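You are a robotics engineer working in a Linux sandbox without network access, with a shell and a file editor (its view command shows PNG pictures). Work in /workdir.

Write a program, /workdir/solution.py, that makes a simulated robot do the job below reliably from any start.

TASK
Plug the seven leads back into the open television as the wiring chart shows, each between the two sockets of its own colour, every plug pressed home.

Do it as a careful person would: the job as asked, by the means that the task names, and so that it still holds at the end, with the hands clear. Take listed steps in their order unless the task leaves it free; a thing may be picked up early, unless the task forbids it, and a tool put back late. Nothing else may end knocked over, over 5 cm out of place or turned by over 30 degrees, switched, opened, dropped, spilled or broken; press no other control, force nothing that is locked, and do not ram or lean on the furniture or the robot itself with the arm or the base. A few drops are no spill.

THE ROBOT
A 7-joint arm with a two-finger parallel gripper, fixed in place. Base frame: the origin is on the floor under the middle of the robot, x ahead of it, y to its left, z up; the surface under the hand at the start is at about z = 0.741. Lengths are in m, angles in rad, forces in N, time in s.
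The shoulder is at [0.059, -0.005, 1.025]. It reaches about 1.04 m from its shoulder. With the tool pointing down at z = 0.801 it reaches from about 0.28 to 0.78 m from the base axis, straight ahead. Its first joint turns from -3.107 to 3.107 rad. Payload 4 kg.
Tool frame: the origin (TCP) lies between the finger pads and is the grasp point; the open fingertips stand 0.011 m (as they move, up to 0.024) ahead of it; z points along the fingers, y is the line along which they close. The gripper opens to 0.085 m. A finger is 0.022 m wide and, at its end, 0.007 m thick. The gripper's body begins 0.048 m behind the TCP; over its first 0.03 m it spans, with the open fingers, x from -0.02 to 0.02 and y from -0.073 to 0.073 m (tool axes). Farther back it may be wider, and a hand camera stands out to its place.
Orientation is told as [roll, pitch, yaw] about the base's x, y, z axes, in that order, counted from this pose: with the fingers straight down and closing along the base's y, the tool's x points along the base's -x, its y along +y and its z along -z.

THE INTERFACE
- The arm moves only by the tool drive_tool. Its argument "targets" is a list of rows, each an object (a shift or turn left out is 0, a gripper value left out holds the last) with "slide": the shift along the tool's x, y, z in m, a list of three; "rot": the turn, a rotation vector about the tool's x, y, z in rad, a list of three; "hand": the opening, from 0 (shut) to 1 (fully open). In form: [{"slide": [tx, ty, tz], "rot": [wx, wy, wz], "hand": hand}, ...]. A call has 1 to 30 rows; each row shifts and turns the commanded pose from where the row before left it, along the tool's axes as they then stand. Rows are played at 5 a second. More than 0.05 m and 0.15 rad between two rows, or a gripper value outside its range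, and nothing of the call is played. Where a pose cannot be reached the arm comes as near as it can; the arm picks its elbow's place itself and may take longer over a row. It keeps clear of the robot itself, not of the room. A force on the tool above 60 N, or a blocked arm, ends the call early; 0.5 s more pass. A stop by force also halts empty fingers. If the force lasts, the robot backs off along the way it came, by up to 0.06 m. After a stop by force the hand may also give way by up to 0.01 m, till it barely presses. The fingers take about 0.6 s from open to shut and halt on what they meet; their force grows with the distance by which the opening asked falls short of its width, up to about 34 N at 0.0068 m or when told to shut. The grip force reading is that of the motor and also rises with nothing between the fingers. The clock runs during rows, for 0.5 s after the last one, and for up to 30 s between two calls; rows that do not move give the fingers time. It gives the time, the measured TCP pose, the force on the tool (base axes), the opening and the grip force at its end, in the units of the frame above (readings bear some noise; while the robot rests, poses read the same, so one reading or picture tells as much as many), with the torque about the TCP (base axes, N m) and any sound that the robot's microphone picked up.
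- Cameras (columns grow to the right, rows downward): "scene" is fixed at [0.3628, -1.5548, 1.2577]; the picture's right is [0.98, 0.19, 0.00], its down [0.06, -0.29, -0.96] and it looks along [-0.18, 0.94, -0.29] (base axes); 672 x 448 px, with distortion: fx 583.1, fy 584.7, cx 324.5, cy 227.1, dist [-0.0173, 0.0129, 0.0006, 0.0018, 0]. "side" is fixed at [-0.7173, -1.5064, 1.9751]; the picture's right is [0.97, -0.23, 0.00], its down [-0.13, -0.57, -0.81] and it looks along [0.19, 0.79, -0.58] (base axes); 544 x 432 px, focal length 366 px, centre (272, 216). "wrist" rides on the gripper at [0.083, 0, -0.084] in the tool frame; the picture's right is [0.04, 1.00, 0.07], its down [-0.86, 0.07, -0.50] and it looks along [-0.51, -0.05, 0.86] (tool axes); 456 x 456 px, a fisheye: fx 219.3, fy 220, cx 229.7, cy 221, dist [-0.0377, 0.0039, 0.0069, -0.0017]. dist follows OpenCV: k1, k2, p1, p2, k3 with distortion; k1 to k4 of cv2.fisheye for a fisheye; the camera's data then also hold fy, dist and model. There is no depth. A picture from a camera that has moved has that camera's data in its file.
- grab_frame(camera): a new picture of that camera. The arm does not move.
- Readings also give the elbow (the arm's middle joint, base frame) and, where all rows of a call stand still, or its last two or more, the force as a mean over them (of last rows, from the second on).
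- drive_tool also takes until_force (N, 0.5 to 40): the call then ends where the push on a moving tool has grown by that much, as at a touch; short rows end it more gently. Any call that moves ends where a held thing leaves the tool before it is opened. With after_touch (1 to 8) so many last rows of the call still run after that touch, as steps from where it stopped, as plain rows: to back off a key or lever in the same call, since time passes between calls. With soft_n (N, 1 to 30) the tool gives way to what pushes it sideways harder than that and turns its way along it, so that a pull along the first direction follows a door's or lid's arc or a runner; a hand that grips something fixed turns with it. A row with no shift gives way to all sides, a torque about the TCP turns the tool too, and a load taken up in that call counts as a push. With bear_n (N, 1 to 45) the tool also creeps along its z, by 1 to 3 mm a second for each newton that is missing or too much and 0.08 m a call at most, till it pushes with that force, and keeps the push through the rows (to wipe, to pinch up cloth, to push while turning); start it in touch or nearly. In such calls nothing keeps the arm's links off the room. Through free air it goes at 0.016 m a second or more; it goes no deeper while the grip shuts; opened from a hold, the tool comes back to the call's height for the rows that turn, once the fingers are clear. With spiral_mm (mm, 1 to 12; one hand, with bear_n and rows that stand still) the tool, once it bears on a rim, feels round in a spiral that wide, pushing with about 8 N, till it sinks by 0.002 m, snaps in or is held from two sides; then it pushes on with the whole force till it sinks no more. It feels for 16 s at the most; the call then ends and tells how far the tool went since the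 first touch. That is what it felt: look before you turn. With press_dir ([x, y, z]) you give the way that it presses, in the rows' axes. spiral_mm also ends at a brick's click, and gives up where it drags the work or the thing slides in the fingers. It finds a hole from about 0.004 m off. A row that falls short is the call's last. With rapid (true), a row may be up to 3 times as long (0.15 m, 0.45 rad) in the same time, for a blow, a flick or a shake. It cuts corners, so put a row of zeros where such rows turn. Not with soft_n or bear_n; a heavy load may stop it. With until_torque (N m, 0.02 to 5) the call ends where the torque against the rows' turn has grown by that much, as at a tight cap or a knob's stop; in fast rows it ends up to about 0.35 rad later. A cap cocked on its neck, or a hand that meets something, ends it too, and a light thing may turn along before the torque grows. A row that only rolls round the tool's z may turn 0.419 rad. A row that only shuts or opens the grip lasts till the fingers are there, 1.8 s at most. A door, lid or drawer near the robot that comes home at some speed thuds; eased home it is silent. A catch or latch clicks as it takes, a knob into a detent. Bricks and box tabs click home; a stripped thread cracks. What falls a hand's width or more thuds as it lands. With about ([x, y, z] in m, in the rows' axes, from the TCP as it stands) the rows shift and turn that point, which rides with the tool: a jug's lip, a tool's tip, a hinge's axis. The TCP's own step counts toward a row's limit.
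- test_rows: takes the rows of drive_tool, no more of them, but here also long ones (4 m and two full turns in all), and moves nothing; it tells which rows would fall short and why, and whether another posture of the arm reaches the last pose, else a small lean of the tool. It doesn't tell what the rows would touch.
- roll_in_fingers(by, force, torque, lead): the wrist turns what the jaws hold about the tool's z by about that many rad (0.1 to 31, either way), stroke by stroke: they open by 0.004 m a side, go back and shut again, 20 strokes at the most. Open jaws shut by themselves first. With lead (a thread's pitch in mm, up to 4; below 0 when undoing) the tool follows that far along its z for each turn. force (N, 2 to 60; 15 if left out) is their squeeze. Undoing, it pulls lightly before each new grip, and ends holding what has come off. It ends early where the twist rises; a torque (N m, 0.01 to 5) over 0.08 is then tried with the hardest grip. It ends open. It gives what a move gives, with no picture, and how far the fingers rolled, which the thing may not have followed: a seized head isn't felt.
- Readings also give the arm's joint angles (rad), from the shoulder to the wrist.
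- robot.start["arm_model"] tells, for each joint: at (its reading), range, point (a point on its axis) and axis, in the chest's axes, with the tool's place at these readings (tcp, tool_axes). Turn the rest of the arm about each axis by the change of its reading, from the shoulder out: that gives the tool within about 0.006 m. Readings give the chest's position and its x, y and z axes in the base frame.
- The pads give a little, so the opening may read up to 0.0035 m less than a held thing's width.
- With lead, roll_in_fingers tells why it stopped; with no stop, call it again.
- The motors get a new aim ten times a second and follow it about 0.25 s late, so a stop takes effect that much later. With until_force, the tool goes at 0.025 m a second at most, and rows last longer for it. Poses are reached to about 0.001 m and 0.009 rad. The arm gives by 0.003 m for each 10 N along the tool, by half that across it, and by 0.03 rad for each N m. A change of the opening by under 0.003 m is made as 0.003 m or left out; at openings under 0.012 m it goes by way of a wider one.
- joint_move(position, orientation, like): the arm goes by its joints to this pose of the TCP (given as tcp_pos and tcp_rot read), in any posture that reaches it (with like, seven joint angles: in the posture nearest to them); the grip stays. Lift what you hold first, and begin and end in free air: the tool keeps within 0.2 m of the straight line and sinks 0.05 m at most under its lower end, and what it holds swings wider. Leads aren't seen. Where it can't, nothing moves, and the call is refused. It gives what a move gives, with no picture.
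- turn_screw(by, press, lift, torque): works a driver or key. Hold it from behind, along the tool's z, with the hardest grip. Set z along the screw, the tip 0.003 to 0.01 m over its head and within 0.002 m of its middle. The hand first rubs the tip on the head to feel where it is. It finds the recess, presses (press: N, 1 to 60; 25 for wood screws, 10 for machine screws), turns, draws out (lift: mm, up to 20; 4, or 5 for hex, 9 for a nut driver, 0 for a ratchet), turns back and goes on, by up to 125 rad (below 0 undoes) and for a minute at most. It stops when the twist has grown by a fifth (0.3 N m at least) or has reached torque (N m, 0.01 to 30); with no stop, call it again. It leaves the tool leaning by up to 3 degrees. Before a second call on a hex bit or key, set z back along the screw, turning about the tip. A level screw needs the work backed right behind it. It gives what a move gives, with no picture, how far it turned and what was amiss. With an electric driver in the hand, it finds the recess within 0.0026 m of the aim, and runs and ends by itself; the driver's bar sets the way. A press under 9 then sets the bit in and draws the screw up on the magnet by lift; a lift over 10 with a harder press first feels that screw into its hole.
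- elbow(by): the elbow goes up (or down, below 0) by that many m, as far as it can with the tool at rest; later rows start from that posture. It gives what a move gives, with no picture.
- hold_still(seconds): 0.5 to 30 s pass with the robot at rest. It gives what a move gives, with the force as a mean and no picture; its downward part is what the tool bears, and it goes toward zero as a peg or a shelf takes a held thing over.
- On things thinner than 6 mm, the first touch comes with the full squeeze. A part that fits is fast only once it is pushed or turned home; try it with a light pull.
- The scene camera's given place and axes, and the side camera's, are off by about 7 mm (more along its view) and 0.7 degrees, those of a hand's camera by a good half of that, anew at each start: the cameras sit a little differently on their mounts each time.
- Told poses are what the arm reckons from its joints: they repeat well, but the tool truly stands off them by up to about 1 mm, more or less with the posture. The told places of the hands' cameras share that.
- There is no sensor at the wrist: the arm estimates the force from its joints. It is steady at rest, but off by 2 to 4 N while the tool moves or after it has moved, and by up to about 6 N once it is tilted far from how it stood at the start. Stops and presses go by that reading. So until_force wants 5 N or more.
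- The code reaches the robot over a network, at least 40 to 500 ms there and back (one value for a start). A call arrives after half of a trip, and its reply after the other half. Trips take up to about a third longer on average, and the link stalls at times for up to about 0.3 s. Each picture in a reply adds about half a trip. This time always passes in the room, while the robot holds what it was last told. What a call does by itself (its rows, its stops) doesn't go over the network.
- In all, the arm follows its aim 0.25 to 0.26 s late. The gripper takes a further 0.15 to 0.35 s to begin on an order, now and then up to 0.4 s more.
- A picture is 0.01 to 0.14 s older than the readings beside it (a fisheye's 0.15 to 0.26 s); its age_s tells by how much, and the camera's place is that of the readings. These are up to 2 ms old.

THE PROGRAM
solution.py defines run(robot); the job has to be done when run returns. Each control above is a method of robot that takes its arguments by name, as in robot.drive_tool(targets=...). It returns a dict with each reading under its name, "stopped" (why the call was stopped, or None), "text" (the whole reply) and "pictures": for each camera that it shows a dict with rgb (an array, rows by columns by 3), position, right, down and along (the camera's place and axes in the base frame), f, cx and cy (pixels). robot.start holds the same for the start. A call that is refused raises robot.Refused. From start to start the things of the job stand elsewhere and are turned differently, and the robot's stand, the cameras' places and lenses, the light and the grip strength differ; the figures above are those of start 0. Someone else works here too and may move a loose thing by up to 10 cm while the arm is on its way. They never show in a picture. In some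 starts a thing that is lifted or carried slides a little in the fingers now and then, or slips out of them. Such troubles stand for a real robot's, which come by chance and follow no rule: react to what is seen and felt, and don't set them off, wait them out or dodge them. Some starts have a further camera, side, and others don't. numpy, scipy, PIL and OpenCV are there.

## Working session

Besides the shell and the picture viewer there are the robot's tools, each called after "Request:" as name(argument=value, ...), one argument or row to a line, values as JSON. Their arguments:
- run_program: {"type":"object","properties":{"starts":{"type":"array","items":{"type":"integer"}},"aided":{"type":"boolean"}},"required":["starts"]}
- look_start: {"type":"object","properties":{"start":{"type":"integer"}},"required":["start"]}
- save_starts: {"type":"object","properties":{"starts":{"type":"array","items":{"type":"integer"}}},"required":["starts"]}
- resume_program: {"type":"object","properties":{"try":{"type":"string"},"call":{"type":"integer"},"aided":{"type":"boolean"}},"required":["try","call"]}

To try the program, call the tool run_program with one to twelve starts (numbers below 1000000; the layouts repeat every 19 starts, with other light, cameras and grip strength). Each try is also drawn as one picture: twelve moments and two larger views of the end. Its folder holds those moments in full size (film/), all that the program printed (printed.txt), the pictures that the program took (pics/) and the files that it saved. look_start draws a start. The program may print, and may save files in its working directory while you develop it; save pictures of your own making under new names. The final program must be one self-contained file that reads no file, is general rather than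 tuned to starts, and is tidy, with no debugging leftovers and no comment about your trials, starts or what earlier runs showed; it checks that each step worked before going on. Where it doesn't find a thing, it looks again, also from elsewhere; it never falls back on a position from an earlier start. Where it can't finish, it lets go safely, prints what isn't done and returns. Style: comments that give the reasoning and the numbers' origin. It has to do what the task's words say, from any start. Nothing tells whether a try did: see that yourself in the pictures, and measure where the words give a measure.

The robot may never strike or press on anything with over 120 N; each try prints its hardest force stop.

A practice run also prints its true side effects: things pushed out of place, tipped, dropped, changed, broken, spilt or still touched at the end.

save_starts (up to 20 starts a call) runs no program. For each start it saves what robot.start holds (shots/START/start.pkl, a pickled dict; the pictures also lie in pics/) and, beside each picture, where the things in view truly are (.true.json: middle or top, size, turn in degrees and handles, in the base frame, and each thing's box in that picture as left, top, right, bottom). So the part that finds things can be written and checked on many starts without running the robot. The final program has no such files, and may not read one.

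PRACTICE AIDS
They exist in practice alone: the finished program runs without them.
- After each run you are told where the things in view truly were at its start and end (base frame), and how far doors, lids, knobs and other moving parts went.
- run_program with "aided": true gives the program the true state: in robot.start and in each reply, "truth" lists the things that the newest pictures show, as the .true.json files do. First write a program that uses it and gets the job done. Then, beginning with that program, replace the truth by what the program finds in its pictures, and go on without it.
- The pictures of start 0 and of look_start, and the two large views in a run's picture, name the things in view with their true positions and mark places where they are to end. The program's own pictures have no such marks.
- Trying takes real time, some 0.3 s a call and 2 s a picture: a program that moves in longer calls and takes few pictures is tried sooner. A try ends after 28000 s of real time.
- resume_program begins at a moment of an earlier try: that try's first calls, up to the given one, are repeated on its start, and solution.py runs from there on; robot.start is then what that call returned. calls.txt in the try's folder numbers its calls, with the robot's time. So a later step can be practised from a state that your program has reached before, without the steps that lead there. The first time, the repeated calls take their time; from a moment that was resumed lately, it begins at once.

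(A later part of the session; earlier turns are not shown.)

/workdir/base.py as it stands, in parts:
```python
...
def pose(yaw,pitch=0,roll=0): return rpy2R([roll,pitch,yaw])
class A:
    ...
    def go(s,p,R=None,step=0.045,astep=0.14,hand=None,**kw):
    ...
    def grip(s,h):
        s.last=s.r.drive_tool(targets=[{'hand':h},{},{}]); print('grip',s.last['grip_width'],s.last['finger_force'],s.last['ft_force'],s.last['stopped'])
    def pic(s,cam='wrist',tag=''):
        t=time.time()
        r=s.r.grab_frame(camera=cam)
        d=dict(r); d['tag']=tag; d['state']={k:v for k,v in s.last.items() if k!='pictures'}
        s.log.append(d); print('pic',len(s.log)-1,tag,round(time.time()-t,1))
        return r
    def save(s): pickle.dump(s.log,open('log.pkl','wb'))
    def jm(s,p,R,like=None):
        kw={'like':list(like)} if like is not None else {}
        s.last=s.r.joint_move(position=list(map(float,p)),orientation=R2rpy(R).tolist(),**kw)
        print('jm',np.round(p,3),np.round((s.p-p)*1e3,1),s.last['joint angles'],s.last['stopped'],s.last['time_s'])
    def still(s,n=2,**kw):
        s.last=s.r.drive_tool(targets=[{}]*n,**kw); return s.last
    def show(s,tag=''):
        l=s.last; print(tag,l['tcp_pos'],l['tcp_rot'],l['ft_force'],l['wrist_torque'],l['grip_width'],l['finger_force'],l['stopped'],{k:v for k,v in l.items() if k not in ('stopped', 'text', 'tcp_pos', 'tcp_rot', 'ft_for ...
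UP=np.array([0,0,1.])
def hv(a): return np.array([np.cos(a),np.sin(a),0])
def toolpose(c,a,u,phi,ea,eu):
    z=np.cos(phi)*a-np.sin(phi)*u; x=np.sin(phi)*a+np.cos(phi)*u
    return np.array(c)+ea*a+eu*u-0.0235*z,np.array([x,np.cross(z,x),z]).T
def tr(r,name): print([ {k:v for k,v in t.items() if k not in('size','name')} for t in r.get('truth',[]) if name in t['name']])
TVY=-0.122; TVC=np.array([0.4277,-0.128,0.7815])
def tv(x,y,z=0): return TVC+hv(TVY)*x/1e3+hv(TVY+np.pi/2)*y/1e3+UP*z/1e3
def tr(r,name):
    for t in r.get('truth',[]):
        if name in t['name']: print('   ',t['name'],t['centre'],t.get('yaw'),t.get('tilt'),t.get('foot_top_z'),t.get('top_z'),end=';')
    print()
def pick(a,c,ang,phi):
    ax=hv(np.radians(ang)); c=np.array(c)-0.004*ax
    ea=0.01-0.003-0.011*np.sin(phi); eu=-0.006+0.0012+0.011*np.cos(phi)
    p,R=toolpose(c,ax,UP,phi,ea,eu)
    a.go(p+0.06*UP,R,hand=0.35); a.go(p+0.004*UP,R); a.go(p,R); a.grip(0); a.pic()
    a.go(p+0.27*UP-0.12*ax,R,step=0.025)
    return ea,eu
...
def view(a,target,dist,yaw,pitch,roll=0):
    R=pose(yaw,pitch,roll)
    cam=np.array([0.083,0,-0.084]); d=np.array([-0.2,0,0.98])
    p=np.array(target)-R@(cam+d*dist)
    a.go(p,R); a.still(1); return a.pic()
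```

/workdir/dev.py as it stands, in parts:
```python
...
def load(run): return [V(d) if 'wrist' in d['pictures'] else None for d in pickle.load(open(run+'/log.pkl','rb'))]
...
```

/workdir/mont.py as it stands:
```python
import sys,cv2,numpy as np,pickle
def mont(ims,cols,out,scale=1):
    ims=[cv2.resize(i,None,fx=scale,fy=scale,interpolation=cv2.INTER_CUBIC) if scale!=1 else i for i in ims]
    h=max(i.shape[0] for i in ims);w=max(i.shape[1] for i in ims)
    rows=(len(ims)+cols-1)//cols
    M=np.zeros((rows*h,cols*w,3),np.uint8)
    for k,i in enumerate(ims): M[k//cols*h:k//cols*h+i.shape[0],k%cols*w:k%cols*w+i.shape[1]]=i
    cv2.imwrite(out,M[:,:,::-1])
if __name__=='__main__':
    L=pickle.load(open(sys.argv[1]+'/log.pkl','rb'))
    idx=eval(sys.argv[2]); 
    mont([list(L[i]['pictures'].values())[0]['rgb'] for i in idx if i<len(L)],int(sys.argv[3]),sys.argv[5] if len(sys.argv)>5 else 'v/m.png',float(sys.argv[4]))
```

View /workdir/v/m2.png

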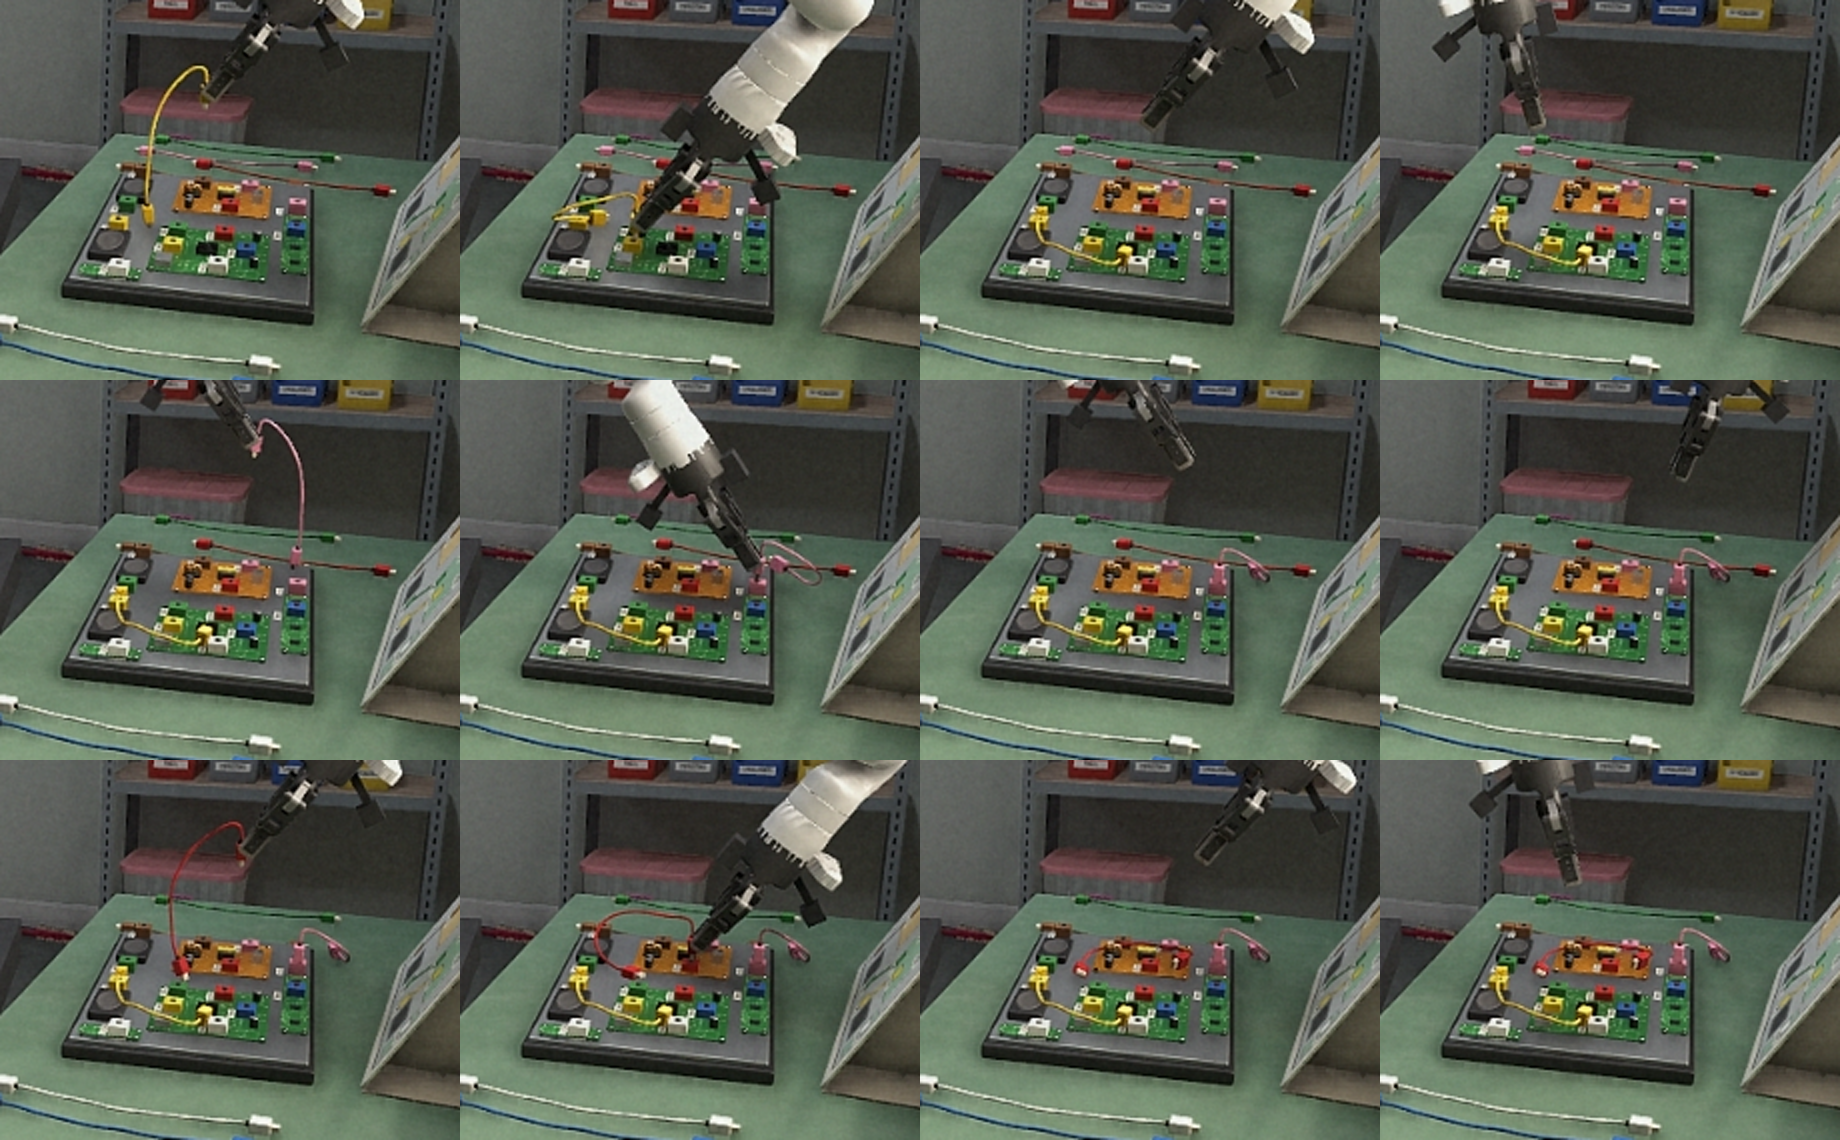

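View /workdir/v/m.png

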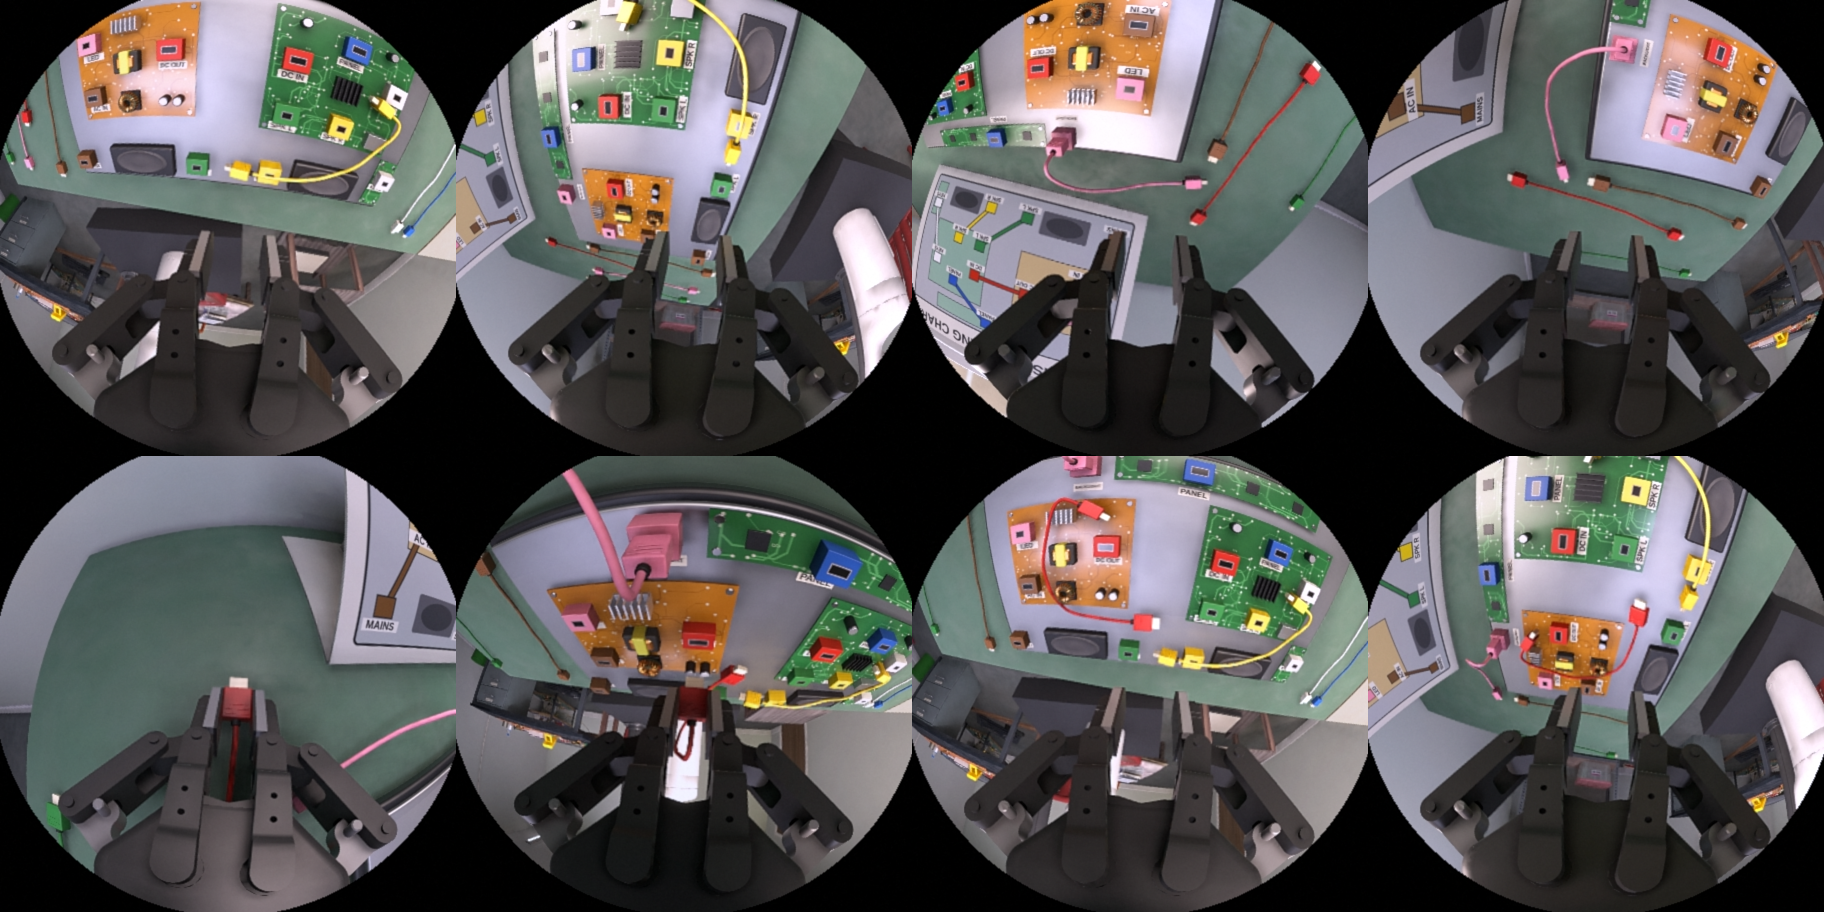

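```bash
cd /workdir; cat base.py > solution.py; cat >> solution.py <<'EOF'
def about(p,R,c,w):
    Q=Rot.from_rotvec(w).as_matrix(); return c+Q@(p-c),Q@R
def run(robot):
    a=A(robot); phi=np.radians(50)
    a.jm([0.55,0.2,0.95],pose(np.pi-0.23),[0.2,0.8,0,1.3,0,1,-0.4])
    for name,c,ang,roll,yaw in (('green',[0.635,0.272,0.747],-15,15,0),('pink',[0.594,0.218,0.747],-12,30,0),('red',[0.687,0.113,0.747],-22,0,14)):
        ax=hv(np.radians(ang)); c=np.array(c)-0.004*ax; r=np.radians(roll)
        ea=0.01-0.003-0.011*np.sin(phi); eu=-0.006+0.0012+0.011*np.cos(phi)+0.009*np.tan(r)
        p,R=toolpose(c,ax,UP,phi,ea,eu); p,R=about(p,R,c,ax*r+UP*np.radians(yaw))
        a.go(p+0.06*UP,R,hand=0.3); a.go(p+0.004*UP,R); a.go(p,R); a.grip(0); tr(a.pic(),name)
        a.go(p+0.02*UP,R); a.still(5); a.show(); tr(a.pic(),name)
        if name=='green':
            for k in (-30,-60,-80,0):
                p2,R2=about(p,R,c,ax*np.radians(k)); a.go(p2+0.06*UP,R2); a.still(10); tr(a.pic(),name)
        a.go(p+0.002*UP,R); a.grip(0.35); a.go(p+0.08*UP,R); tr(a.pic(),name)
    phi=np.radians(35)
    ea,eu=pick(a,[0.57,0.115,0.747],-14,phi)
    u=hv(TVY); p,R=toolpose(tv(-12,152)+0.018*UP,-UP,u,phi,ea,eu)
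    a.go(p-0.11*u+0.18*UP,R,step=0.025,astep=0.12); a.still(5); tr(a.pic(),'brown')
    a.go(p-0.11*u+0.135*UP,R,step=0.015); tr(a.pic(),'brown')
    a.go(p+0.03*UP,R,step=0.015); tr(a.pic(),'brown')
    a.go(p+0.002*UP+[0.002,0.0015,0],R,step=0.015); a.show()
    t=time.time()
    a.last=robot.drive_tool(targets=[{}]*5,bear_n=24,spiral_mm=4,press_dir=(R.T@-UP).tolist()); a.show(np.round((a.p-p)*1e3,1)); print(a.last['text'],time.time()-t); tr(a.pic(),'brown')
    for i in range(8):
        a.last=a.r.drive_tool(targets=[{'slide':(a.R.T@UP*0.002).tolist()},{},{}]); print('  ',np.round((a.p-p)*1e3,1),a.last['mean force'],a.last.get('heard'))
        if a.last['mean force'][2]<-6: break
    a.grip(0.35); a.go(a.p-0.08*R[:,2],R); a.go(a.p+0.08*UP,R); tr(a.pic('scene'),'brown')
    for y in (3.1,1.57,0): tr(view(a,tv(-170,152,-35),0.2,y,-0.3),'brown')
    a.save()
    print(' '*2500+'.')
EOF
```

```text
(no output)
```

Request:
run_program(
  starts=[0],
  aided=true,
)

```text
start 0: the program ran to its end; ended at 119 s after 79 calls; force stops 0; side effects: none; picture: runs/006_start0/film.png
truly, at the start (base frame, m): brown lead middle [0.448, 0.144, 0.744]; brown plug middle [0.325, 0.174, 0.747], turned -104.0 degrees; brown plug middle [0.57, 0.115, 0.747], turned -104.0 degrees; pink lead middle [0.473, 0.243, 0.744]; pink plug middle [0.352, 0.271, 0.747], turned -102.0 degrees; pink plug middle [0.594, 0.218, 0.747], turned -102.0 degrees; red lead middle [0.562, 0.161, 0.744]; red plug middle [0.439, 0.211, 0.747], turned -112.0 degrees; red plug middle [0.687, 0.113, 0.747], turned -112.0 degrees; blue lead middle [0.329, -0.496, 0.744]; blue plug middle [0.202, -0.464, 0.747], turned -104.0 degrees; blue plug middle [0.456, -0.526,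 0.747], turned -104.0 degrees; green lead middle [0.505, 0.305, 0.744]; green plug middle [0.376, 0.341, 0.747], turned -105.0 degrees; green plug middle [0.635, 0.272, 0.747], turned -105.0 degrees; yellow lead middle [0.431, -0.425, 0.744]
truly, at the end (base frame, m): brown lead middle [0.348, 0.043, 0.788]; brown plug middle [0.233, 0.068, 0.746], turned -100.0 degrees; brown plug middle [0.433, 0.024, 0.787], turned -96.0 degrees; pink lead middle [0.481, 0.247, 0.744]; pink plug middle [0.359, 0.269, 0.747], turned -100.0 degrees; pink plug middle [0.603, 0.223, 0.747], turned -105.0 degrees; red lead middle [0.561, 0.152, 0.744]; red plug middle [0.442, 0.21, 0.747], turned -117.0 degrees; red plug middle [0.688, 0.114, 0.747], turned -100.0 degrees; blue lead middle [0.329, -0.496, 0.744]; blue plug middle [0.202, -0.464, 0.747], turned -104.0 degrees; blue plug middle [0.456, -0.526, 0.747], turned -104.0 degrees; green lead middle [0.505, 0.307, 0.744]; green plug middle [0.376, 0.342, 0.747], turned -104.0 degrees; green plug middle [0.634, 0.272, 0.747], turned -107.0 degrees; yellow lead middle [0.431, -0.425, 0.744]
                                                                                                                                                                                                                                                                                                                                                                                                                                                                                                                                                                                                                                                                                                                                                                                                                                                                                                                                                                                                                                                                                                                                                                                                                                                                                              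                                                                                                                                                                                                                                                                                                                                                                                                                                                                                                                                                                                                                                                                                                                                                                                                                                                                                                                                                                                                                                                                                                                                                                                                                                                                                                    .
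```

```bash
cd /workdir; grep -v '^pic' runs/006_start0/printed.txt | sed 's/None F.*q / /; s/  */ /g; s/None //g' | cut -c1-400 | grep -v '^go.*err \[[- ]*[01]\.[0-9]* *-*[01]\.[0-9]* *-*[01]\.'
```

```text
jm [0.55 0.2 0.95] [-0.3 0.1 -0.3] [0.393, 0.597, 0.009, 1.342, -0.002, 1.206, -0.614] 6.0
grip 0.0186 33.9 [-1.4, -0.6, 1.0] None
 green lead [0.506, 0.305, 0.744] 0.748; green plug [0.377, 0.341, 0.747] -105.0 90 [0.741, 0.753] None; green plug [0.635, 0.271, 0.748] -107.0 90 [0.741, 0.755] None;
 [0.6134, 0.2717, 0.7871] [-0.34, 0.67, 2.669] [0.8, -0.1, -2.6] [-0.3, -0.02, 0.14] 0.0186 34.3 {'time_s': 16.5, 'mean force': [0.86, -0.1, -2.49]}
 green lead [0.505, 0.307, 0.75] 0.764; green plug [0.376, 0.341, 0.747] -104.0 90 [0.741, 0.753] None; green plug [0.634, 0.272, 0.763] -107.0 90 [0.756, 0.771] None;
 green lead [0.51, 0.304, 0.772] 0.806; green plug [0.384, 0.339, 0.747] -104.0 88 [0.741, 0.754] None; green plug [0.633, 0.271, 0.806] -108.0 91 [0.796, 0.815] None;
 green lead [0.509, 0.302, 0.771] 0.805; green plug [0.385, 0.341, 0.749] -105.0 90 [0.741, 0.757] None; green plug [0.633, 0.27, 0.805] -109.0 92 [0.794, 0.816] None;
 green lead [0.51, 0.306, 0.775] 0.806; green plug [0.387, 0.351, 0.751] -107.0 90 [0.741, 0.762] None; green plug [0.634, 0.271, 0.807] -112.0 92 [0.796, 0.817] None;
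 green lead [0.511, 0.306, 0.772] 0.806; green plug [0.385, 0.34, 0.747] -104.0 90 [0.741, 0.753] None; green plug [0.634, 0.271, 0.806] -108.0 90 [0.798, 0.813] None;
grip 0.0304 0.0 [-1.5, -0.2, -3.9] None
 green lead [0.505, 0.307, 0.744] 0.747; green plug [0.376, 0.342, 0.747] -104.0 90 [0.741, 0.753] None; green plug [0.634, 0.272, 0.747] -107.0 90 [0.741, 0.753] None;
go [0.5713 0.2098 0.7691] err [ 0.1 -0.4 2.8] [-0. 0.005 -0.007] [0.712, 0.918, 0.38, 2.281, 0.117, -0.866, -1.121] t 44.8 0.5 []
grip 0.0 26.1 [-0.8, -1.8, -1.6] None
 pink lead [0.481, 0.247, 0.744] 0.747; pink plug [0.358, 0.269, 0.747] -100.0 90 [0.741, 0.753] None; pink plug [0.602, 0.223, 0.747] -105.0 90 [0.741, 0.753] None;
 [0.5709, 0.2093, 0.7885] [-0.642, 0.585, 2.54] [1.2, -0.8, -4.9] [0.1, -0.24, 0.16] 0.0 25.6 {'time_s': 49.6, 'mean force': [1.2, -0.8, -4.8]}
 pink lead [0.481, 0.247, 0.744] 0.747; pink plug [0.359, 0.269, 0.747] -100.0 90 [0.741, 0.753] None; pink plug [0.603, 0.223, 0.747] -105.0 90 [0.741, 0.753] None;
grip 0.03 0.0 [2.6, 0.2, -2.2] None
 pink lead [0.481, 0.247, 0.744] 0.747; pink plug [0.359, 0.269, 0.747] -100.0 90 [0.741, 0.753] None; pink plug [0.603, 0.223, 0.747] -105.0 90 [0.741, 0.753] None;
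grip 0.0182 33.8 [0.4, 0.0, -1.9] None
 red lead [0.562, 0.154, 0.744] 0.747; red plug [0.441, 0.21, 0.747] -113.0 90 [0.741, 0.753] None; red plug [0.688, 0.114, 0.747] -97.0 90 [0.741, 0.753] None;
 [0.6665, 0.1164, 0.787] [0.0, 0.698, 3.002] [0.6, -0.6, -2.9] [-0.21, -0.05, -0.08] 0.0182 33.6 {'time_s': 63.1, 'mean force': [0.54, -0.63, -2.94]}
 red lead [0.562, 0.152, 0.751] 0.767; red plug [0.443, 0.21, 0.747] -115.0 90 [0.741, 0.753] None; red plug [0.688, 0.113, 0.767] -97.0 90 [0.761, 0.773] None;
grip 0.03 0.0 [-0.5, 2.2, -4.3] None
 red lead [0.561, 0.152, 0.744] 0.747; red plug [0.442, 0.21, 0.747] -117.0 90 [0.741, 0.753] None; red plug [0.688, 0.114, 0.747] -100.0 90 [0.741, 0.753] None;
grip 0.0179 33.8 [0.7, -0.5, -2.3] None
 brown lead [0.287, 0.052, 0.933] 1.011; brown plug [0.272, 0.06, 0.812] -117.0 1 [0.798, 0.826] None; brown plug [0.324, 0.039, 0.976] -97.0 1 [0.962, 0.99] None;
 brown lead [0.287, 0.05, 0.886] 0.966; brown plug [0.27, 0.056, 0.765] -116.0 1 [0.751, 0.78] None; brown plug [0.323, 0.038, 0.931] -97.0 1 [0.917, 0.945] None;
 brown lead [0.352, 0.039, 0.821] 0.863; brown plug [0.251, 0.061, 0.752] -108.0 47 [0.738, 0.766] None; brown plug [0.434, 0.024, 0.826] -97.0 1 [0.811, 0.84] None;
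 [0.4539, 0.0235, 0.8204] [0.002, -0.607, 3.018] [0.1, -1.2, -0.5] [0.32, -0.14, 0.04] 0.0179 33.7 {'time_s': 94.4}
[ 0.2 0.1 -9.9] [0.452, 0.0223, 0.8082] [0.0, -0.66, 3.034] [-0.9, 0.1, -0.4] [0.07, -0.07, -0.04] 0.0179 34.0 stopped in row 5: it sank and bears again, or is held from two sides; the commanded pose is now the measured one {'time_s': 101.6, 'mean force': [-0.03, -0.45, 8.23], 'the tool went since the first touch': [-0.002, -0.0012, -0.0093], 'heard': 'snap', 'stopped in row 5': 'it sank and bears
time_s: 101.6
tcp_pos: [0.452, 0.0223, 0.8082]
tcp_rot: [0.0, -0.66, 3.034]
ft_force: [-0.9, 0.1, -0.4]
mean force: [-0.03, -0.45, 8.23]
wrist_torque: [0.07, -0.07, -0.04]
grip_width: 0.0179
finger_force: 34.0
joint angles: [2.585, -1.349, 1.88, 1.363, -2.347, -1.775, 2.309]
elbow: [0.4141, -0.2051, 1.123]
joints allow a turn about the tool's z of: [5.934, -0.873]
the tool went since the first touch: [-0.002, -0.0012, -0.0093]
chest position: [-0.0002, -0.0001, 1.0248]
chest axes: [[1.0, 0.0, 0.0], [0.0, 1.0, 0.0], [0.0, 0.0, 1.0]]
heard: snap
stopped in row 5: it sank and bears again, or is held from two sides; the commanded pose is now the measured one 9.604049921035767
 brown lead [0.348, 0.043, 0.788] 0.824; brown plug [0.234, 0.068, 0.746] -100.0 71 [0.736, 0.756] None; brown plug [0.433, 0.024, 0.787] -96.0 1 [0.773, 0.801] None;
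 [-0. 0. -9.8] [0.26, 0.37, -6.89] None
grip 0.03 0.1 [-0.3, 0.3, -1.1] None
 brown lead [0.348, 0.043, 0.788] 0.824; brown plug [0.233, 0.068, 0.746] -100.0 71 [0.736, 0.756] None; brown plug [0.433, 0.024, 0.787] -96.0 1 [0.773, 0.801] None;
 brown lead [0.348, 0.043, 0.788] 0.824; brown plug [0.233, 0.068, 0.746] -100.0 71 [0.736, 0.756] None; brown plug [0.433, 0.024, 0.787] -96.0 1 [0.773, 0.801] None;
 brown lead [0.348, 0.043, 0.788] 0.824; brown plug [0.233, 0.068, 0.746] -100.0 71 [0.736, 0.756] None; brown plug [0.433, 0.024, 0.787] -96.0 1 [0.773, 0.801] None;
go [0.2854 0.0436 0.8662] err [-6.1 7.5 0.9] [-0.428 0.003 -1.369] [1.869, -0.354, 1.892, 2.529, -3.063, -0.475, 1.41] t 117.9 0.9 []
 brown lead [0.348, 0.043, 0.788] 0.824; brown plug [0.233, 0.068, 0.746] -100.0 71 [0.736, 0.756] None; brown plug [0.433, 0.024, 0.787] -96.0 1 [0.773, 0.801] None;
 .
```

```bash
cd /workdir; cat base.py > solution.py; cat >> solution.py <<'EOF'
def run(robot):
    a=A(robot)
    a.go([a.p[0],a.p[1],max(a.p[2],1.05)])
    a.jm([0.42,-0.05,1.08],pose(np.pi,0.2),[-0.1,0.2,0,1.5,0,1.2,0.1])
    for y in (0.22,-0.08,-0.38):
        a.go([0.47,y,1.06],pose(np.pi,0.2)); a.still(1); a.pic()
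    c=np.array([0.5,-0.1,0.78])
    view(a,c+[0,-0.1,0],0.27,np.pi*1.5,0.4)
    view(a,c+[0,0.1,0],0.27,np.pi*1.5,-0.1)
    view(a,c+[0,0.1,0],0.27,np.pi,0.5)
    view(a,c+[0,-0.1,0],0.27,np.pi,0.0)
    view(a,c+[0,-0.1,0],0.27,np.pi*0.5,-0.1)
    view(a,c+[0,0.1,0],0.27,np.pi*0.5,0.4)
    for y in (0.3,0.18,-0.38,-0.5):
        a.go([0.47,y,0.98],pose(np.pi,0.2)); a.still(1); a.pic()
    a.save()
    print(' '*2500+'.')
EOF
```

```text
(no output)
```

Request:
run_program(
  starts=[0,1,2,3,4,5,6,7],
  aided=true,
)

```text
start 0: the program ran to its end; ended at 68 s after 41 calls; force stops 0; side effects: none; picture: runs/007_start0/film.png
truly, at the start (base frame, m): brown lead middle [0.448, 0.144, 0.744]; brown plug middle [0.325, 0.174, 0.747], turned -104.0 degrees; brown plug middle [0.57, 0.115, 0.747], turned -104.0 degrees; pink lead middle [0.473, 0.243, 0.744]; pink plug middle [0.352, 0.271, 0.747], turned -102.0 degrees; pink plug middle [0.594, 0.218, 0.747], turned -102.0 degrees; red lead middle [0.562, 0.161, 0.744]; red plug middle [0.439, 0.211, 0.747], turned -112.0 degrees; red plug middle [0.687, 0.113, 0.747], turned -112.0 degrees; blue lead middle [0.329, -0.496, 0.744]; blue plug middle [0.202, -0.464, 0.747], turned -104.0 degrees; blue plug middle [0.456, -0.526, 0.747], turned -104.0 degrees; green lead middle [0.505, 0.305, 0.744]; green plug middle [0.376, 0.341, 0.747], turned -105.0 degrees; green plug middle [0.635, 0.272, 0.747], turned -105.0 degrees; yellow lead middle [0.431, -0.425, 0.744]
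truly, at the end (base frame, m): brown lead middle [0.448, 0.144, 0.744]; brown plug middle [0.325, 0.174, 0.747], turned -104.0 degrees; brown plug middle [0.57, 0.115, 0.747], turned -104.0 degrees; pink lead middle [0.473, 0.243, 0.744]; pink plug middle [0.352, 0.271, 0.747], turned -102.0 degrees; pink plug middle [0.594, 0.218, 0.747], turned -102.0 degrees; red lead middle [0.562, 0.161, 0.744]; red plug middle [0.439, 0.211, 0.747], turned -112.0 degrees; red plug middle [0.687, 0.113, 0.747], turned -112.0 degrees; blue lead middle [0.329, -0.496, 0.744]; blue plug middle [0.202, -0.464, 0.747], turned -104.0 degrees; blue plug middle [0.456, -0.526, 0.747], turned -104.0 degrees; green lead middle [0.505, 0.305, 0.744]; green plug middle [0.376, 0.341, 0.747], turned -105.0 degrees; green plug middle [0.635, 0.272, 0.747], turned -105.0 degrees; yellow lead middle [0.431, -0.425, 0.744]
                                                                                                                                                                                                                                                                                                                                                                                                                                                                                                                                                                                                                                                                                                                                                                                                                                                                                                                                                                                                                                                                                                                                                                                                                                                                                                                                                                                                                                                                                                                                                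                                                                                                                                                                                                                                                                                                                                                                                                                                                                                                                                                                                                                                                                                                                                                                                                                                                                                                                                                                                                                                                  .

start 1: the program ran to its end; ended at 58 s after 41 calls; force stops 0; side effects: none; picture: runs/007_start1/film.png
truly, at the start (base frame, m): brown lead middle [0.527, 0.06, 0.748]; brown plug middle [0.403, 0.08, 0.75], turned -99.0 degrees; brown plug middle [0.652, 0.042, 0.75], turned -99.0 degrees; pink lead middle [0.602, 0.135, 0.748]; pink plug middle [0.482, 0.166, 0.75], turned -104.0 degrees; pink plug middle [0.723, 0.107, 0.75], turned -104.0 degrees; red lead middle [0.65, 0.077, 0.747]; red plug middle [0.526, 0.126, 0.75], turned -111.0 degrees; red plug middle [0.775, 0.029, 0.75], turned -111.0 degrees; blue lead middle [0.414, -0.548, 0.747]; blue plug middle [0.284, -0.565, 0.75], turned -85.0 degrees; blue plug middle [0.544,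 -0.527, 0.75], turned -82.0 degrees; green lead middle [0.654, 0.182, 0.747]; green plug middle [0.526, 0.221, 0.75], turned -106.0 degrees; green plug middle [0.783, 0.146, 0.75], turned -106.0 degrees; yellow lead middle [0.458, -0.48, 0.748]
truly, at the end (base frame, m): brown lead middle [0.527, 0.06, 0.748]; brown plug middle [0.403, 0.08, 0.75], turned -99.0 degrees; brown plug middle [0.652, 0.042, 0.75], turned -99.0 degrees; pink lead middle [0.602, 0.135, 0.748]; pink plug middle [0.482, 0.166, 0.75], turned -104.0 degrees; pink plug middle [0.723, 0.107, 0.75], turned -104.0 degrees; red lead middle [0.65, 0.077, 0.747]; red plug middle [0.526, 0.126, 0.75], turned -111.0 degrees; red plug middle [0.775, 0.029, 0.75], turned -111.0 degrees; blue lead middle [0.414, -0.548, 0.747]; blue plug middle [0.284, -0.565, 0.75], turned -85.0 degrees; blue plug middle [0.544, -0.527, 0.75], turned -82.0 degrees; green lead middle [0.654, 0.182, 0.747]; green plug middle [0.526, 0.221, 0.75], turned -106.0 degrees; yellow lead middle [0.458, -0.48, 0.748]; yellow plug middle [0.333, -0.462, 0.75], turned -98.0 degrees
                                                                                                                                                                                                                                                                                                                                                                                                                                                                                                                                                                                                                                                                                                                                                                                                                                                                                                                                                                                                                                                                                                                                                                                                                                                                                                          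                                                                                                                                                                                                                                                                                                                                                                                                                                                                                                                                                                                                                                                                                                                                                                                                                                                                                                                                                                                                                                                                                                                                                                                                                                                                                        .

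start 2: the program ran to its end; ended at 66 s after 41 calls; force stops 0; side effects: none; picture: runs/007_start2/film.png
truly, at the start (base frame, m): brown lead middle [0.42, 0.221, 0.734]; brown plug middle [0.297, 0.193, 0.737], turned -77.0 degrees; brown plug middle [0.542, 0.251, 0.737], turned -77.0 degrees; pink lead middle [0.387, 0.296, 0.734]; pink plug middle [0.264, 0.28, 0.737], turned -82.0 degrees; pink plug middle [0.51, 0.314, 0.737], turned -82.0 degrees; red lead middle [0.49, 0.29, 0.734]; red plug middle [0.362, 0.254, 0.737], turned -74.0 degrees; red plug middle [0.618, 0.328, 0.737], turned -74.0 degrees; blue lead middle [0.639, -0.435, 0.734]; blue plug middle [0.525, -0.501, 0.737], turned -59.0 degrees; blue plug middle [0.751, -0.368, 0.737], turned -59.0 degrees; green lead middle [0.534, 0.352, 0.734]; green plug middle [0.401, 0.364, 0.737], turned -95.0 degrees; green plug middle [0.668, 0.342, 0.737], turned -95.0 degrees; yellow lead middle [0.626, -0.28, 0.734]
truly, at the end (base frame, m): brown lead middle [0.42, 0.221, 0.734]; brown plug middle [0.297, 0.193, 0.737], turned -77.0 degrees; pink lead middle [0.387, 0.296, 0.734]; pink plug middle [0.51, 0.314, 0.737], turned -82.0 degrees; red lead middle [0.49, 0.29, 0.734]; red plug middle [0.362, 0.254, 0.737], turned -74.0 degrees; red plug middle [0.618, 0.328, 0.737], turned -74.0 degrees; blue lead middle [0.639, -0.435, 0.734]; blue plug middle [0.525, -0.501, 0.737], turned -59.0 degrees; blue plug middle [0.751, -0.368, 0.737], turned -59.0 degrees; green lead middle [0.534, 0.352, 0.734]; green plug middle [0.401, 0.364, 0.737], turned -95.0 degrees; yellow lead middle [0.626, -0.28, 0.734]; yellow plug middle [0.506, -0.318, 0.737], turned -72.0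 degrees; yellow plug middle [0.745, -0.239, 0.737], turned -72.0 degrees; white lead middle [0.557, -0.403, 0.734]
                                                                                                                                                                                                                                                                                                                                                                                                                                                                                                                                                                                                                                                                                                                                                                                                                                                                                                                                                                                                                                                                                                                                                                                                                                                                                                                                                                                                                                                                                                                                                                                                                                                                                                                                                                                                                                                                                                                                                                                                                                                                                                                                                                                                                                                                                                                                                                            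                                                                                                                                                                                                                      .

start 3: the program ran to its end; ended at 56 s after 41 calls; force stops 0; side effects: none; picture: runs/007_start3/film.png
truly, at the start (base frame, m): brown lead middle [0.477, 0.346, 0.737]; brown plug middle [0.364, 0.29, 0.739], turned -63.0 degrees; brown plug middle [0.589, 0.403, 0.739], turned -63.0 degrees; pink lead middle [0.377, 0.382, 0.736]; pink plug middle [0.258, 0.345, 0.739], turned -72.0 degrees; pink plug middle [0.495, 0.42, 0.739], turned -72.0 degrees; red lead middle [0.422, 0.315, 0.736]; red plug middle [0.29, 0.3, 0.739], turned -83.0 degrees; red plug middle [0.555, 0.332, 0.739], turned -83.0 degrees; blue lead middle [0.661, -0.258, 0.736]; blue plug middle [0.53, -0.245, 0.739], turned -95.0 degrees; blue plug middle [0.791, -0.268, 0.739], turned -95.0 degrees; green lead middle [0.343, 0.471, 0.736]; green plug middle [0.216, 0.429, 0.739], turned -71.0 degrees; green plug middle [0.469, 0.516, 0.739], turned -71.0 degrees; yellow lead middle [0.522, -0.218, 0.736]
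truly, at the end (base frame, m): brown lead middle [0.477, 0.346, 0.737]; brown plug middle [0.364, 0.29, 0.739], turned -63.0 degrees; pink lead middle [0.377, 0.382, 0.736]; pink plug middle [0.258, 0.345, 0.739], turned -72.0 degrees; red lead middle [0.422, 0.315, 0.736]; red plug middle [0.29, 0.3, 0.739], turned -83.0 degrees; red plug middle [0.555, 0.332, 0.739], turned -83.0 degrees; blue lead middle [0.661, -0.258, 0.736]; blue plug middle [0.53, -0.245, 0.739], turned -95.0 degrees; blue plug middle [0.791, -0.268, 0.739], turned -95.0 degrees; green lead middle [0.343, 0.471, 0.736]; green plug middle [0.216, 0.429, 0.739], turned -71.0 degrees; yellow lead middle [0.522, -0.218, 0.736]; yellow plug middle [0.403, -0.258, 0.739], turned -71.0 degrees; yellow plug middle [0.641, -0.176, 0.739], turned -71.0 degrees; white lead middle [0.495, -0.279, 0.737]
                                                                                                                                                                                                                                                                                                                                                                                                                                                                                                                                                                                                                                                                                                                                                                                                                                                                                                                                                                                                                                                                                                                                                                                                                                                                                                                                                                                                                                                                                                                                                                              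                                                                                                                                                                                                                                                                                                                                                                                                                                                                                                                                                                                                                                                                                                                                                                                                                                                                                                                                                                                                                    .

start 4: the program ran to its end; ended at 60 s after 41 calls; force stops 0; side effects: none; picture: runs/007_start4/film.png
truly, at the start (base frame, m): brown lead middle [0.581, -0.021, 0.749]; brown plug middle [0.486, 0.059, 0.751], turned -127.0 degrees; brown plug middle [0.68, -0.099, 0.75], turned -129.0 degrees; pink lead middle [0.578, 0.134, 0.748]; pink plug middle [0.455, 0.148, 0.75], turned -96.0 degrees; pink plug middle [0.702, 0.123, 0.75], turned -96.0 degrees; red lead middle [0.514, 0.101, 0.747]; red plug middle [0.388, 0.143, 0.75], turned -108.0 degrees; red plug middle [0.642, 0.061, 0.75], turned -108.0 degrees; blue lead middle [0.39, -0.598, 0.747]; blue plug middle [0.52, -0.583, 0.75], turned -84.0 degrees; green lead middle [0.555, 0.193, 0.747]; green plug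 middle [0.422, 0.213, 0.75], turned -98.0 degrees; green plug middle [0.687, 0.176, 0.75], turned -98.0 degrees; yellow lead middle [0.53, -0.499, 0.748]; yellow plug middle [0.404, -0.495, 0.75], turned -91.0 degrees
truly, at the end (base frame, m): brown lead middle [0.581, -0.021, 0.749]; brown plug middle [0.486, 0.059, 0.751], turned -127.0 degrees; brown plug middle [0.68, -0.099, 0.75], turned -129.0 degrees; pink lead middle [0.578, 0.134, 0.748]; pink plug middle [0.455, 0.148, 0.75], turned -96.0 degrees; red lead middle [0.514, 0.101, 0.747]; red plug middle [0.388, 0.143, 0.75], turned -108.0 degrees; red plug middle [0.642, 0.061, 0.75], turned -108.0 degrees; blue lead middle [0.39, -0.598, 0.747]; blue plug middle [0.26, -0.612, 0.75], turned -84.0 degrees; blue plug middle [0.52, -0.583, 0.75], turned -84.0 degrees; green lead middle [0.555, 0.193, 0.747]; green plug middle [0.422, 0.213, 0.75], turned -98.0 degrees; yellow lead middle [0.53, -0.499, 0.748]; yellow plug middle [0.404, -0.495, 0.75], turned -91.0 degrees; yellow plug middle [0.655, -0.5, 0.75], turned -91.0 degrees
                                                                                                                                                                                                                                                                                                                                                                                                                                                                                                                                                                                                                                                                                                                                                                                                                                                                                                                                                                                                                                                                                                                                                                                                                                                                                                                                   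                                                                                                                                                                                                                                                                                                                                                                                                                                                                                                                                                                                                                                                                                                                                                                                                                                                                                                                                                                                                                                                                                                                                                                                                                                                               .

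start 5: the program ran to its end; ended at 65 s after 41 calls; force stops 0; side effects: none; picture: runs/007_start5/film.png
truly, at the start (base frame, m): brown plug middle [0.446, 0.245, 0.739], turned -105.0 degrees; brown plug middle [0.689, 0.178, 0.737], turned -106.0 degrees; pink lead middle [0.6, 0.36, 0.734]; pink plug middle [0.479, 0.334, 0.737], turned -77.0 degrees; pink plug middle [0.721, 0.388, 0.737], turned -77.0 degrees; red lead middle [0.488, 0.251, 0.734]; red plug middle [0.354, 0.26, 0.737], turned -93.0 degrees; red plug middle [0.621, 0.245, 0.737], turned -93.0 degrees; blue lead middle [0.558, -0.439, 0.734]; blue plug middle [0.431, -0.473, 0.737], turned -74.0 degrees; blue plug middle [0.683, -0.403, 0.737], turned -74.0 degrees; green lead middle [0.505, 0.386, 0.734]; green plug middle [0.372, 0.376, 0.737], turned -85.0 degrees; green plug middle [0.638, 0.399, 0.737], turned -85.0 degrees; yellow lead middle [0.545, -0.324, 0.734]; yellow plug middle [0.419, -0.313, 0.737], turned -95.0 degrees
truly, at the end (base frame, m): brown plug middle [0.689, 0.178, 0.737], turned -106.0 degrees; pink lead middle [0.6, 0.36, 0.734]; red lead middle [0.488, 0.251, 0.734]; blue lead middle [0.558, -0.439, 0.734]; blue plug middle [0.431, -0.473, 0.737], turned -74.0 degrees; blue plug middle [0.683, -0.403, 0.737], turned -74.0 degrees; green lead middle [0.505, 0.386, 0.734]; yellow lead middle [0.545, -0.324, 0.734]; yellow plug middle [0.419, -0.313, 0.737], turned -95.0 degrees; yellow plug middle [0.67, -0.333, 0.737], turned -95.0 degrees; white lead middle [0.433, -0.346, 0.734]; white plug middle [0.298, -0.344, 0.737], turned -90.0 degrees; white plug middle [0.567, -0.346, 0.737], turned -90.0 degrees; duster middle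 [0.467, -0.728, 0.749], its own corners [[0.442, -0.728, 0.731], [0.377, -0.784, 0.745], [0.558, -0.753, 0.731], [0.506, -0.622, 0.731]], 25% lying open
                                                                                                                                                                                                                                                                                                                                                                                                                                                                                                                                                                                                                                                                                                                                                                                                                                                                                                                                                                                                                                                                                                                                                                                                                                                                                                                                                                                                                                                                                                                                                                                                                                                                                                                                                                                                                                                                                                                                                                                                                                                                                                                                                                                                                                                                                                                                      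                                                                                                                                                                                                                                                            .

start 6: the program ran to its end; ended at 63 s after 41 calls; force stops 0; side effects: none; picture: runs/007_start6/film.png
truly, at the start (base frame, m): brown lead middle [0.458, 0.172, 0.739]; brown plug middle [0.334, 0.194, 0.742], turned -100.0 degrees; brown plug middle [0.582, 0.152, 0.742], turned -100.0 degrees; pink lead middle [0.544, 0.243, 0.74]; pink plug middle [0.429, 0.29, 0.742], turned -112.0 degrees; pink plug middle [0.659, 0.197, 0.742], turned -112.0 degrees; red lead middle [0.574, 0.212, 0.739]; red plug middle [0.443, 0.189, 0.742], turned -79.0 degrees; red plug middle [0.705, 0.238, 0.742], turned -79.0 degrees; blue lead middle [0.365, -0.505, 0.739]; blue plug middle [0.241, -0.463, 0.742], turned -108.0 degrees; blue plug middle [0.49, -0.545, 0.742], turned -108.0 degrees; green lead middle [0.474, 0.297, 0.739]; green plug middle [0.342, 0.319, 0.742], turned -99.0 degrees; green plug middle [0.607, 0.277, 0.742], turned -99.0 degrees; yellow lead middle [0.433, -0.36, 0.739]
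truly, at the end (base frame, m): brown lead middle [0.458, 0.172, 0.739]; brown plug middle [0.334, 0.194, 0.742], turned -100.0 degrees; brown plug middle [0.582, 0.152, 0.742], turned -100.0 degrees; pink lead middle [0.544, 0.243, 0.74]; pink plug middle [0.429, 0.29, 0.742], turned -112.0 degrees; pink plug middle [0.659, 0.197, 0.742], turned -112.0 degrees; red lead middle [0.574, 0.212, 0.739]; red plug middle [0.443, 0.189, 0.742], turned -79.0 degrees; red plug middle [0.705, 0.238, 0.742], turned -79.0 degrees; blue lead middle [0.365, -0.505, 0.739]; blue plug middle [0.241, -0.463, 0.742], turned -108.0 degrees; blue plug middle [0.49, -0.545, 0.742], turned -108.0 degrees; green lead middle [0.474, 0.297, 0.739]; green plug middle [0.342, 0.319, 0.742], turned -99.0 degrees; green plug middle [0.607, 0.277, 0.742], turned -99.0 degrees; yellow lead middle [0.433, -0.36, 0.739]
                                                                                                                                                                                                                                                                                                                                                                                                                                                                                                                                                                                                                                                                                                                                                                                                                                                                                                                                                                                                                                                                                                                                                                                                                                                                                                                                                                                                                                                                                                                                                       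                                                                                                                                                                                                                                                                                                                                                                                                                                                                                                                                                                                                                                                                                                                                                                                                                                                                                                                                                                                                                                           .

start 7: the program ran to its end; ended at 62 s after 41 calls; force stops 0; side effects: none; picture: runs/007_start7/film.png
truly, at the start (base frame, m): brown lead middle [0.454, 0.188, 0.736]; brown plug middle [0.329, 0.205, 0.739], turned -97.0 degrees; brown plug middle [0.579, 0.174, 0.739], turned -97.0 degrees; pink lead middle [0.52, 0.293, 0.736]; pink plug middle [0.409, 0.347, 0.739], turned -115.0 degrees; pink plug middle [0.633, 0.24, 0.739], turned -115.0 degrees; red lead middle [0.452, 0.246, 0.736]; red plug middle [0.321, 0.275, 0.739], turned -102.0 degrees; red plug middle [0.583, 0.22, 0.739], turned -102.0 degrees; blue lead middle [0.282, -0.469, 0.736]; blue plug middle [0.152, -0.483, 0.739], turned -83.0 degrees; blue plug middle [0.412,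 -0.452, 0.739], turned -83.0 degrees; green lead middle [0.477, 0.352, 0.736]; green plug middle [0.35, 0.394, 0.739], turned -108.0 degrees; green plug middle [0.605, 0.313, 0.739], turned -108.0 degrees; yellow lead middle [0.445, -0.339, 0.736]
truly, at the end (base frame, m): brown lead middle [0.454, 0.188, 0.736]; brown plug middle [0.579, 0.174, 0.739], turned -97.0 degrees; pink lead middle [0.52, 0.293, 0.736]; pink plug middle [0.409, 0.347, 0.739], turned -115.0 degrees; pink plug middle [0.633, 0.24, 0.739], turned -115.0 degrees; red lead middle [0.452, 0.246, 0.736]; red plug middle [0.321, 0.275, 0.739], turned -102.0 degrees; red plug middle [0.583, 0.22, 0.739], turned -102.0 degrees; blue lead middle [0.282, -0.469, 0.736]; blue plug middle [0.152, -0.483, 0.739], turned -83.0 degrees; blue plug middle [0.412, -0.452, 0.739], turned -83.0 degrees; green lead middle [0.477, 0.352, 0.736]; green plug middle [0.35, 0.394, 0.739], turned -108.0 degrees; green plug middle [0.605, 0.313, 0.739], turned -108.0 degrees; yellow lead middle [0.445, -0.339, 0.736]; yellow plug middle [0.32, -0.337, 0.739], turned -91.0 degrees
                                                                                                                                                                                                                                                                                                                                                                                                                                                                                                                                                                                                                                                                                                                                                                                                                                                                                                                                                                                                                                                                                                                                                                                                                                                                                             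                                                                                                                                                                                                                                                                                                                                                                                                                                                                                                                                                                                                                                                                                                                                                                                                                                                                                                                                                                                                                                                                                                                                                                                                                                                                                                     .
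```

```bash
cd /workdir; ls runs; python3 - <<'EOF'
from dev import *
mont([load(f'runs/007_start{i}')[1].rgb for i in range(8)],4,'v/m.png')
EOF
```

```text
002_start0
003_start0
003_start1
003_start2
004_start0
005_start0
006_start0
007_start0
007_start1
007_start2
007_start3
007_start4
007_start5
007_start6
007_start7
```

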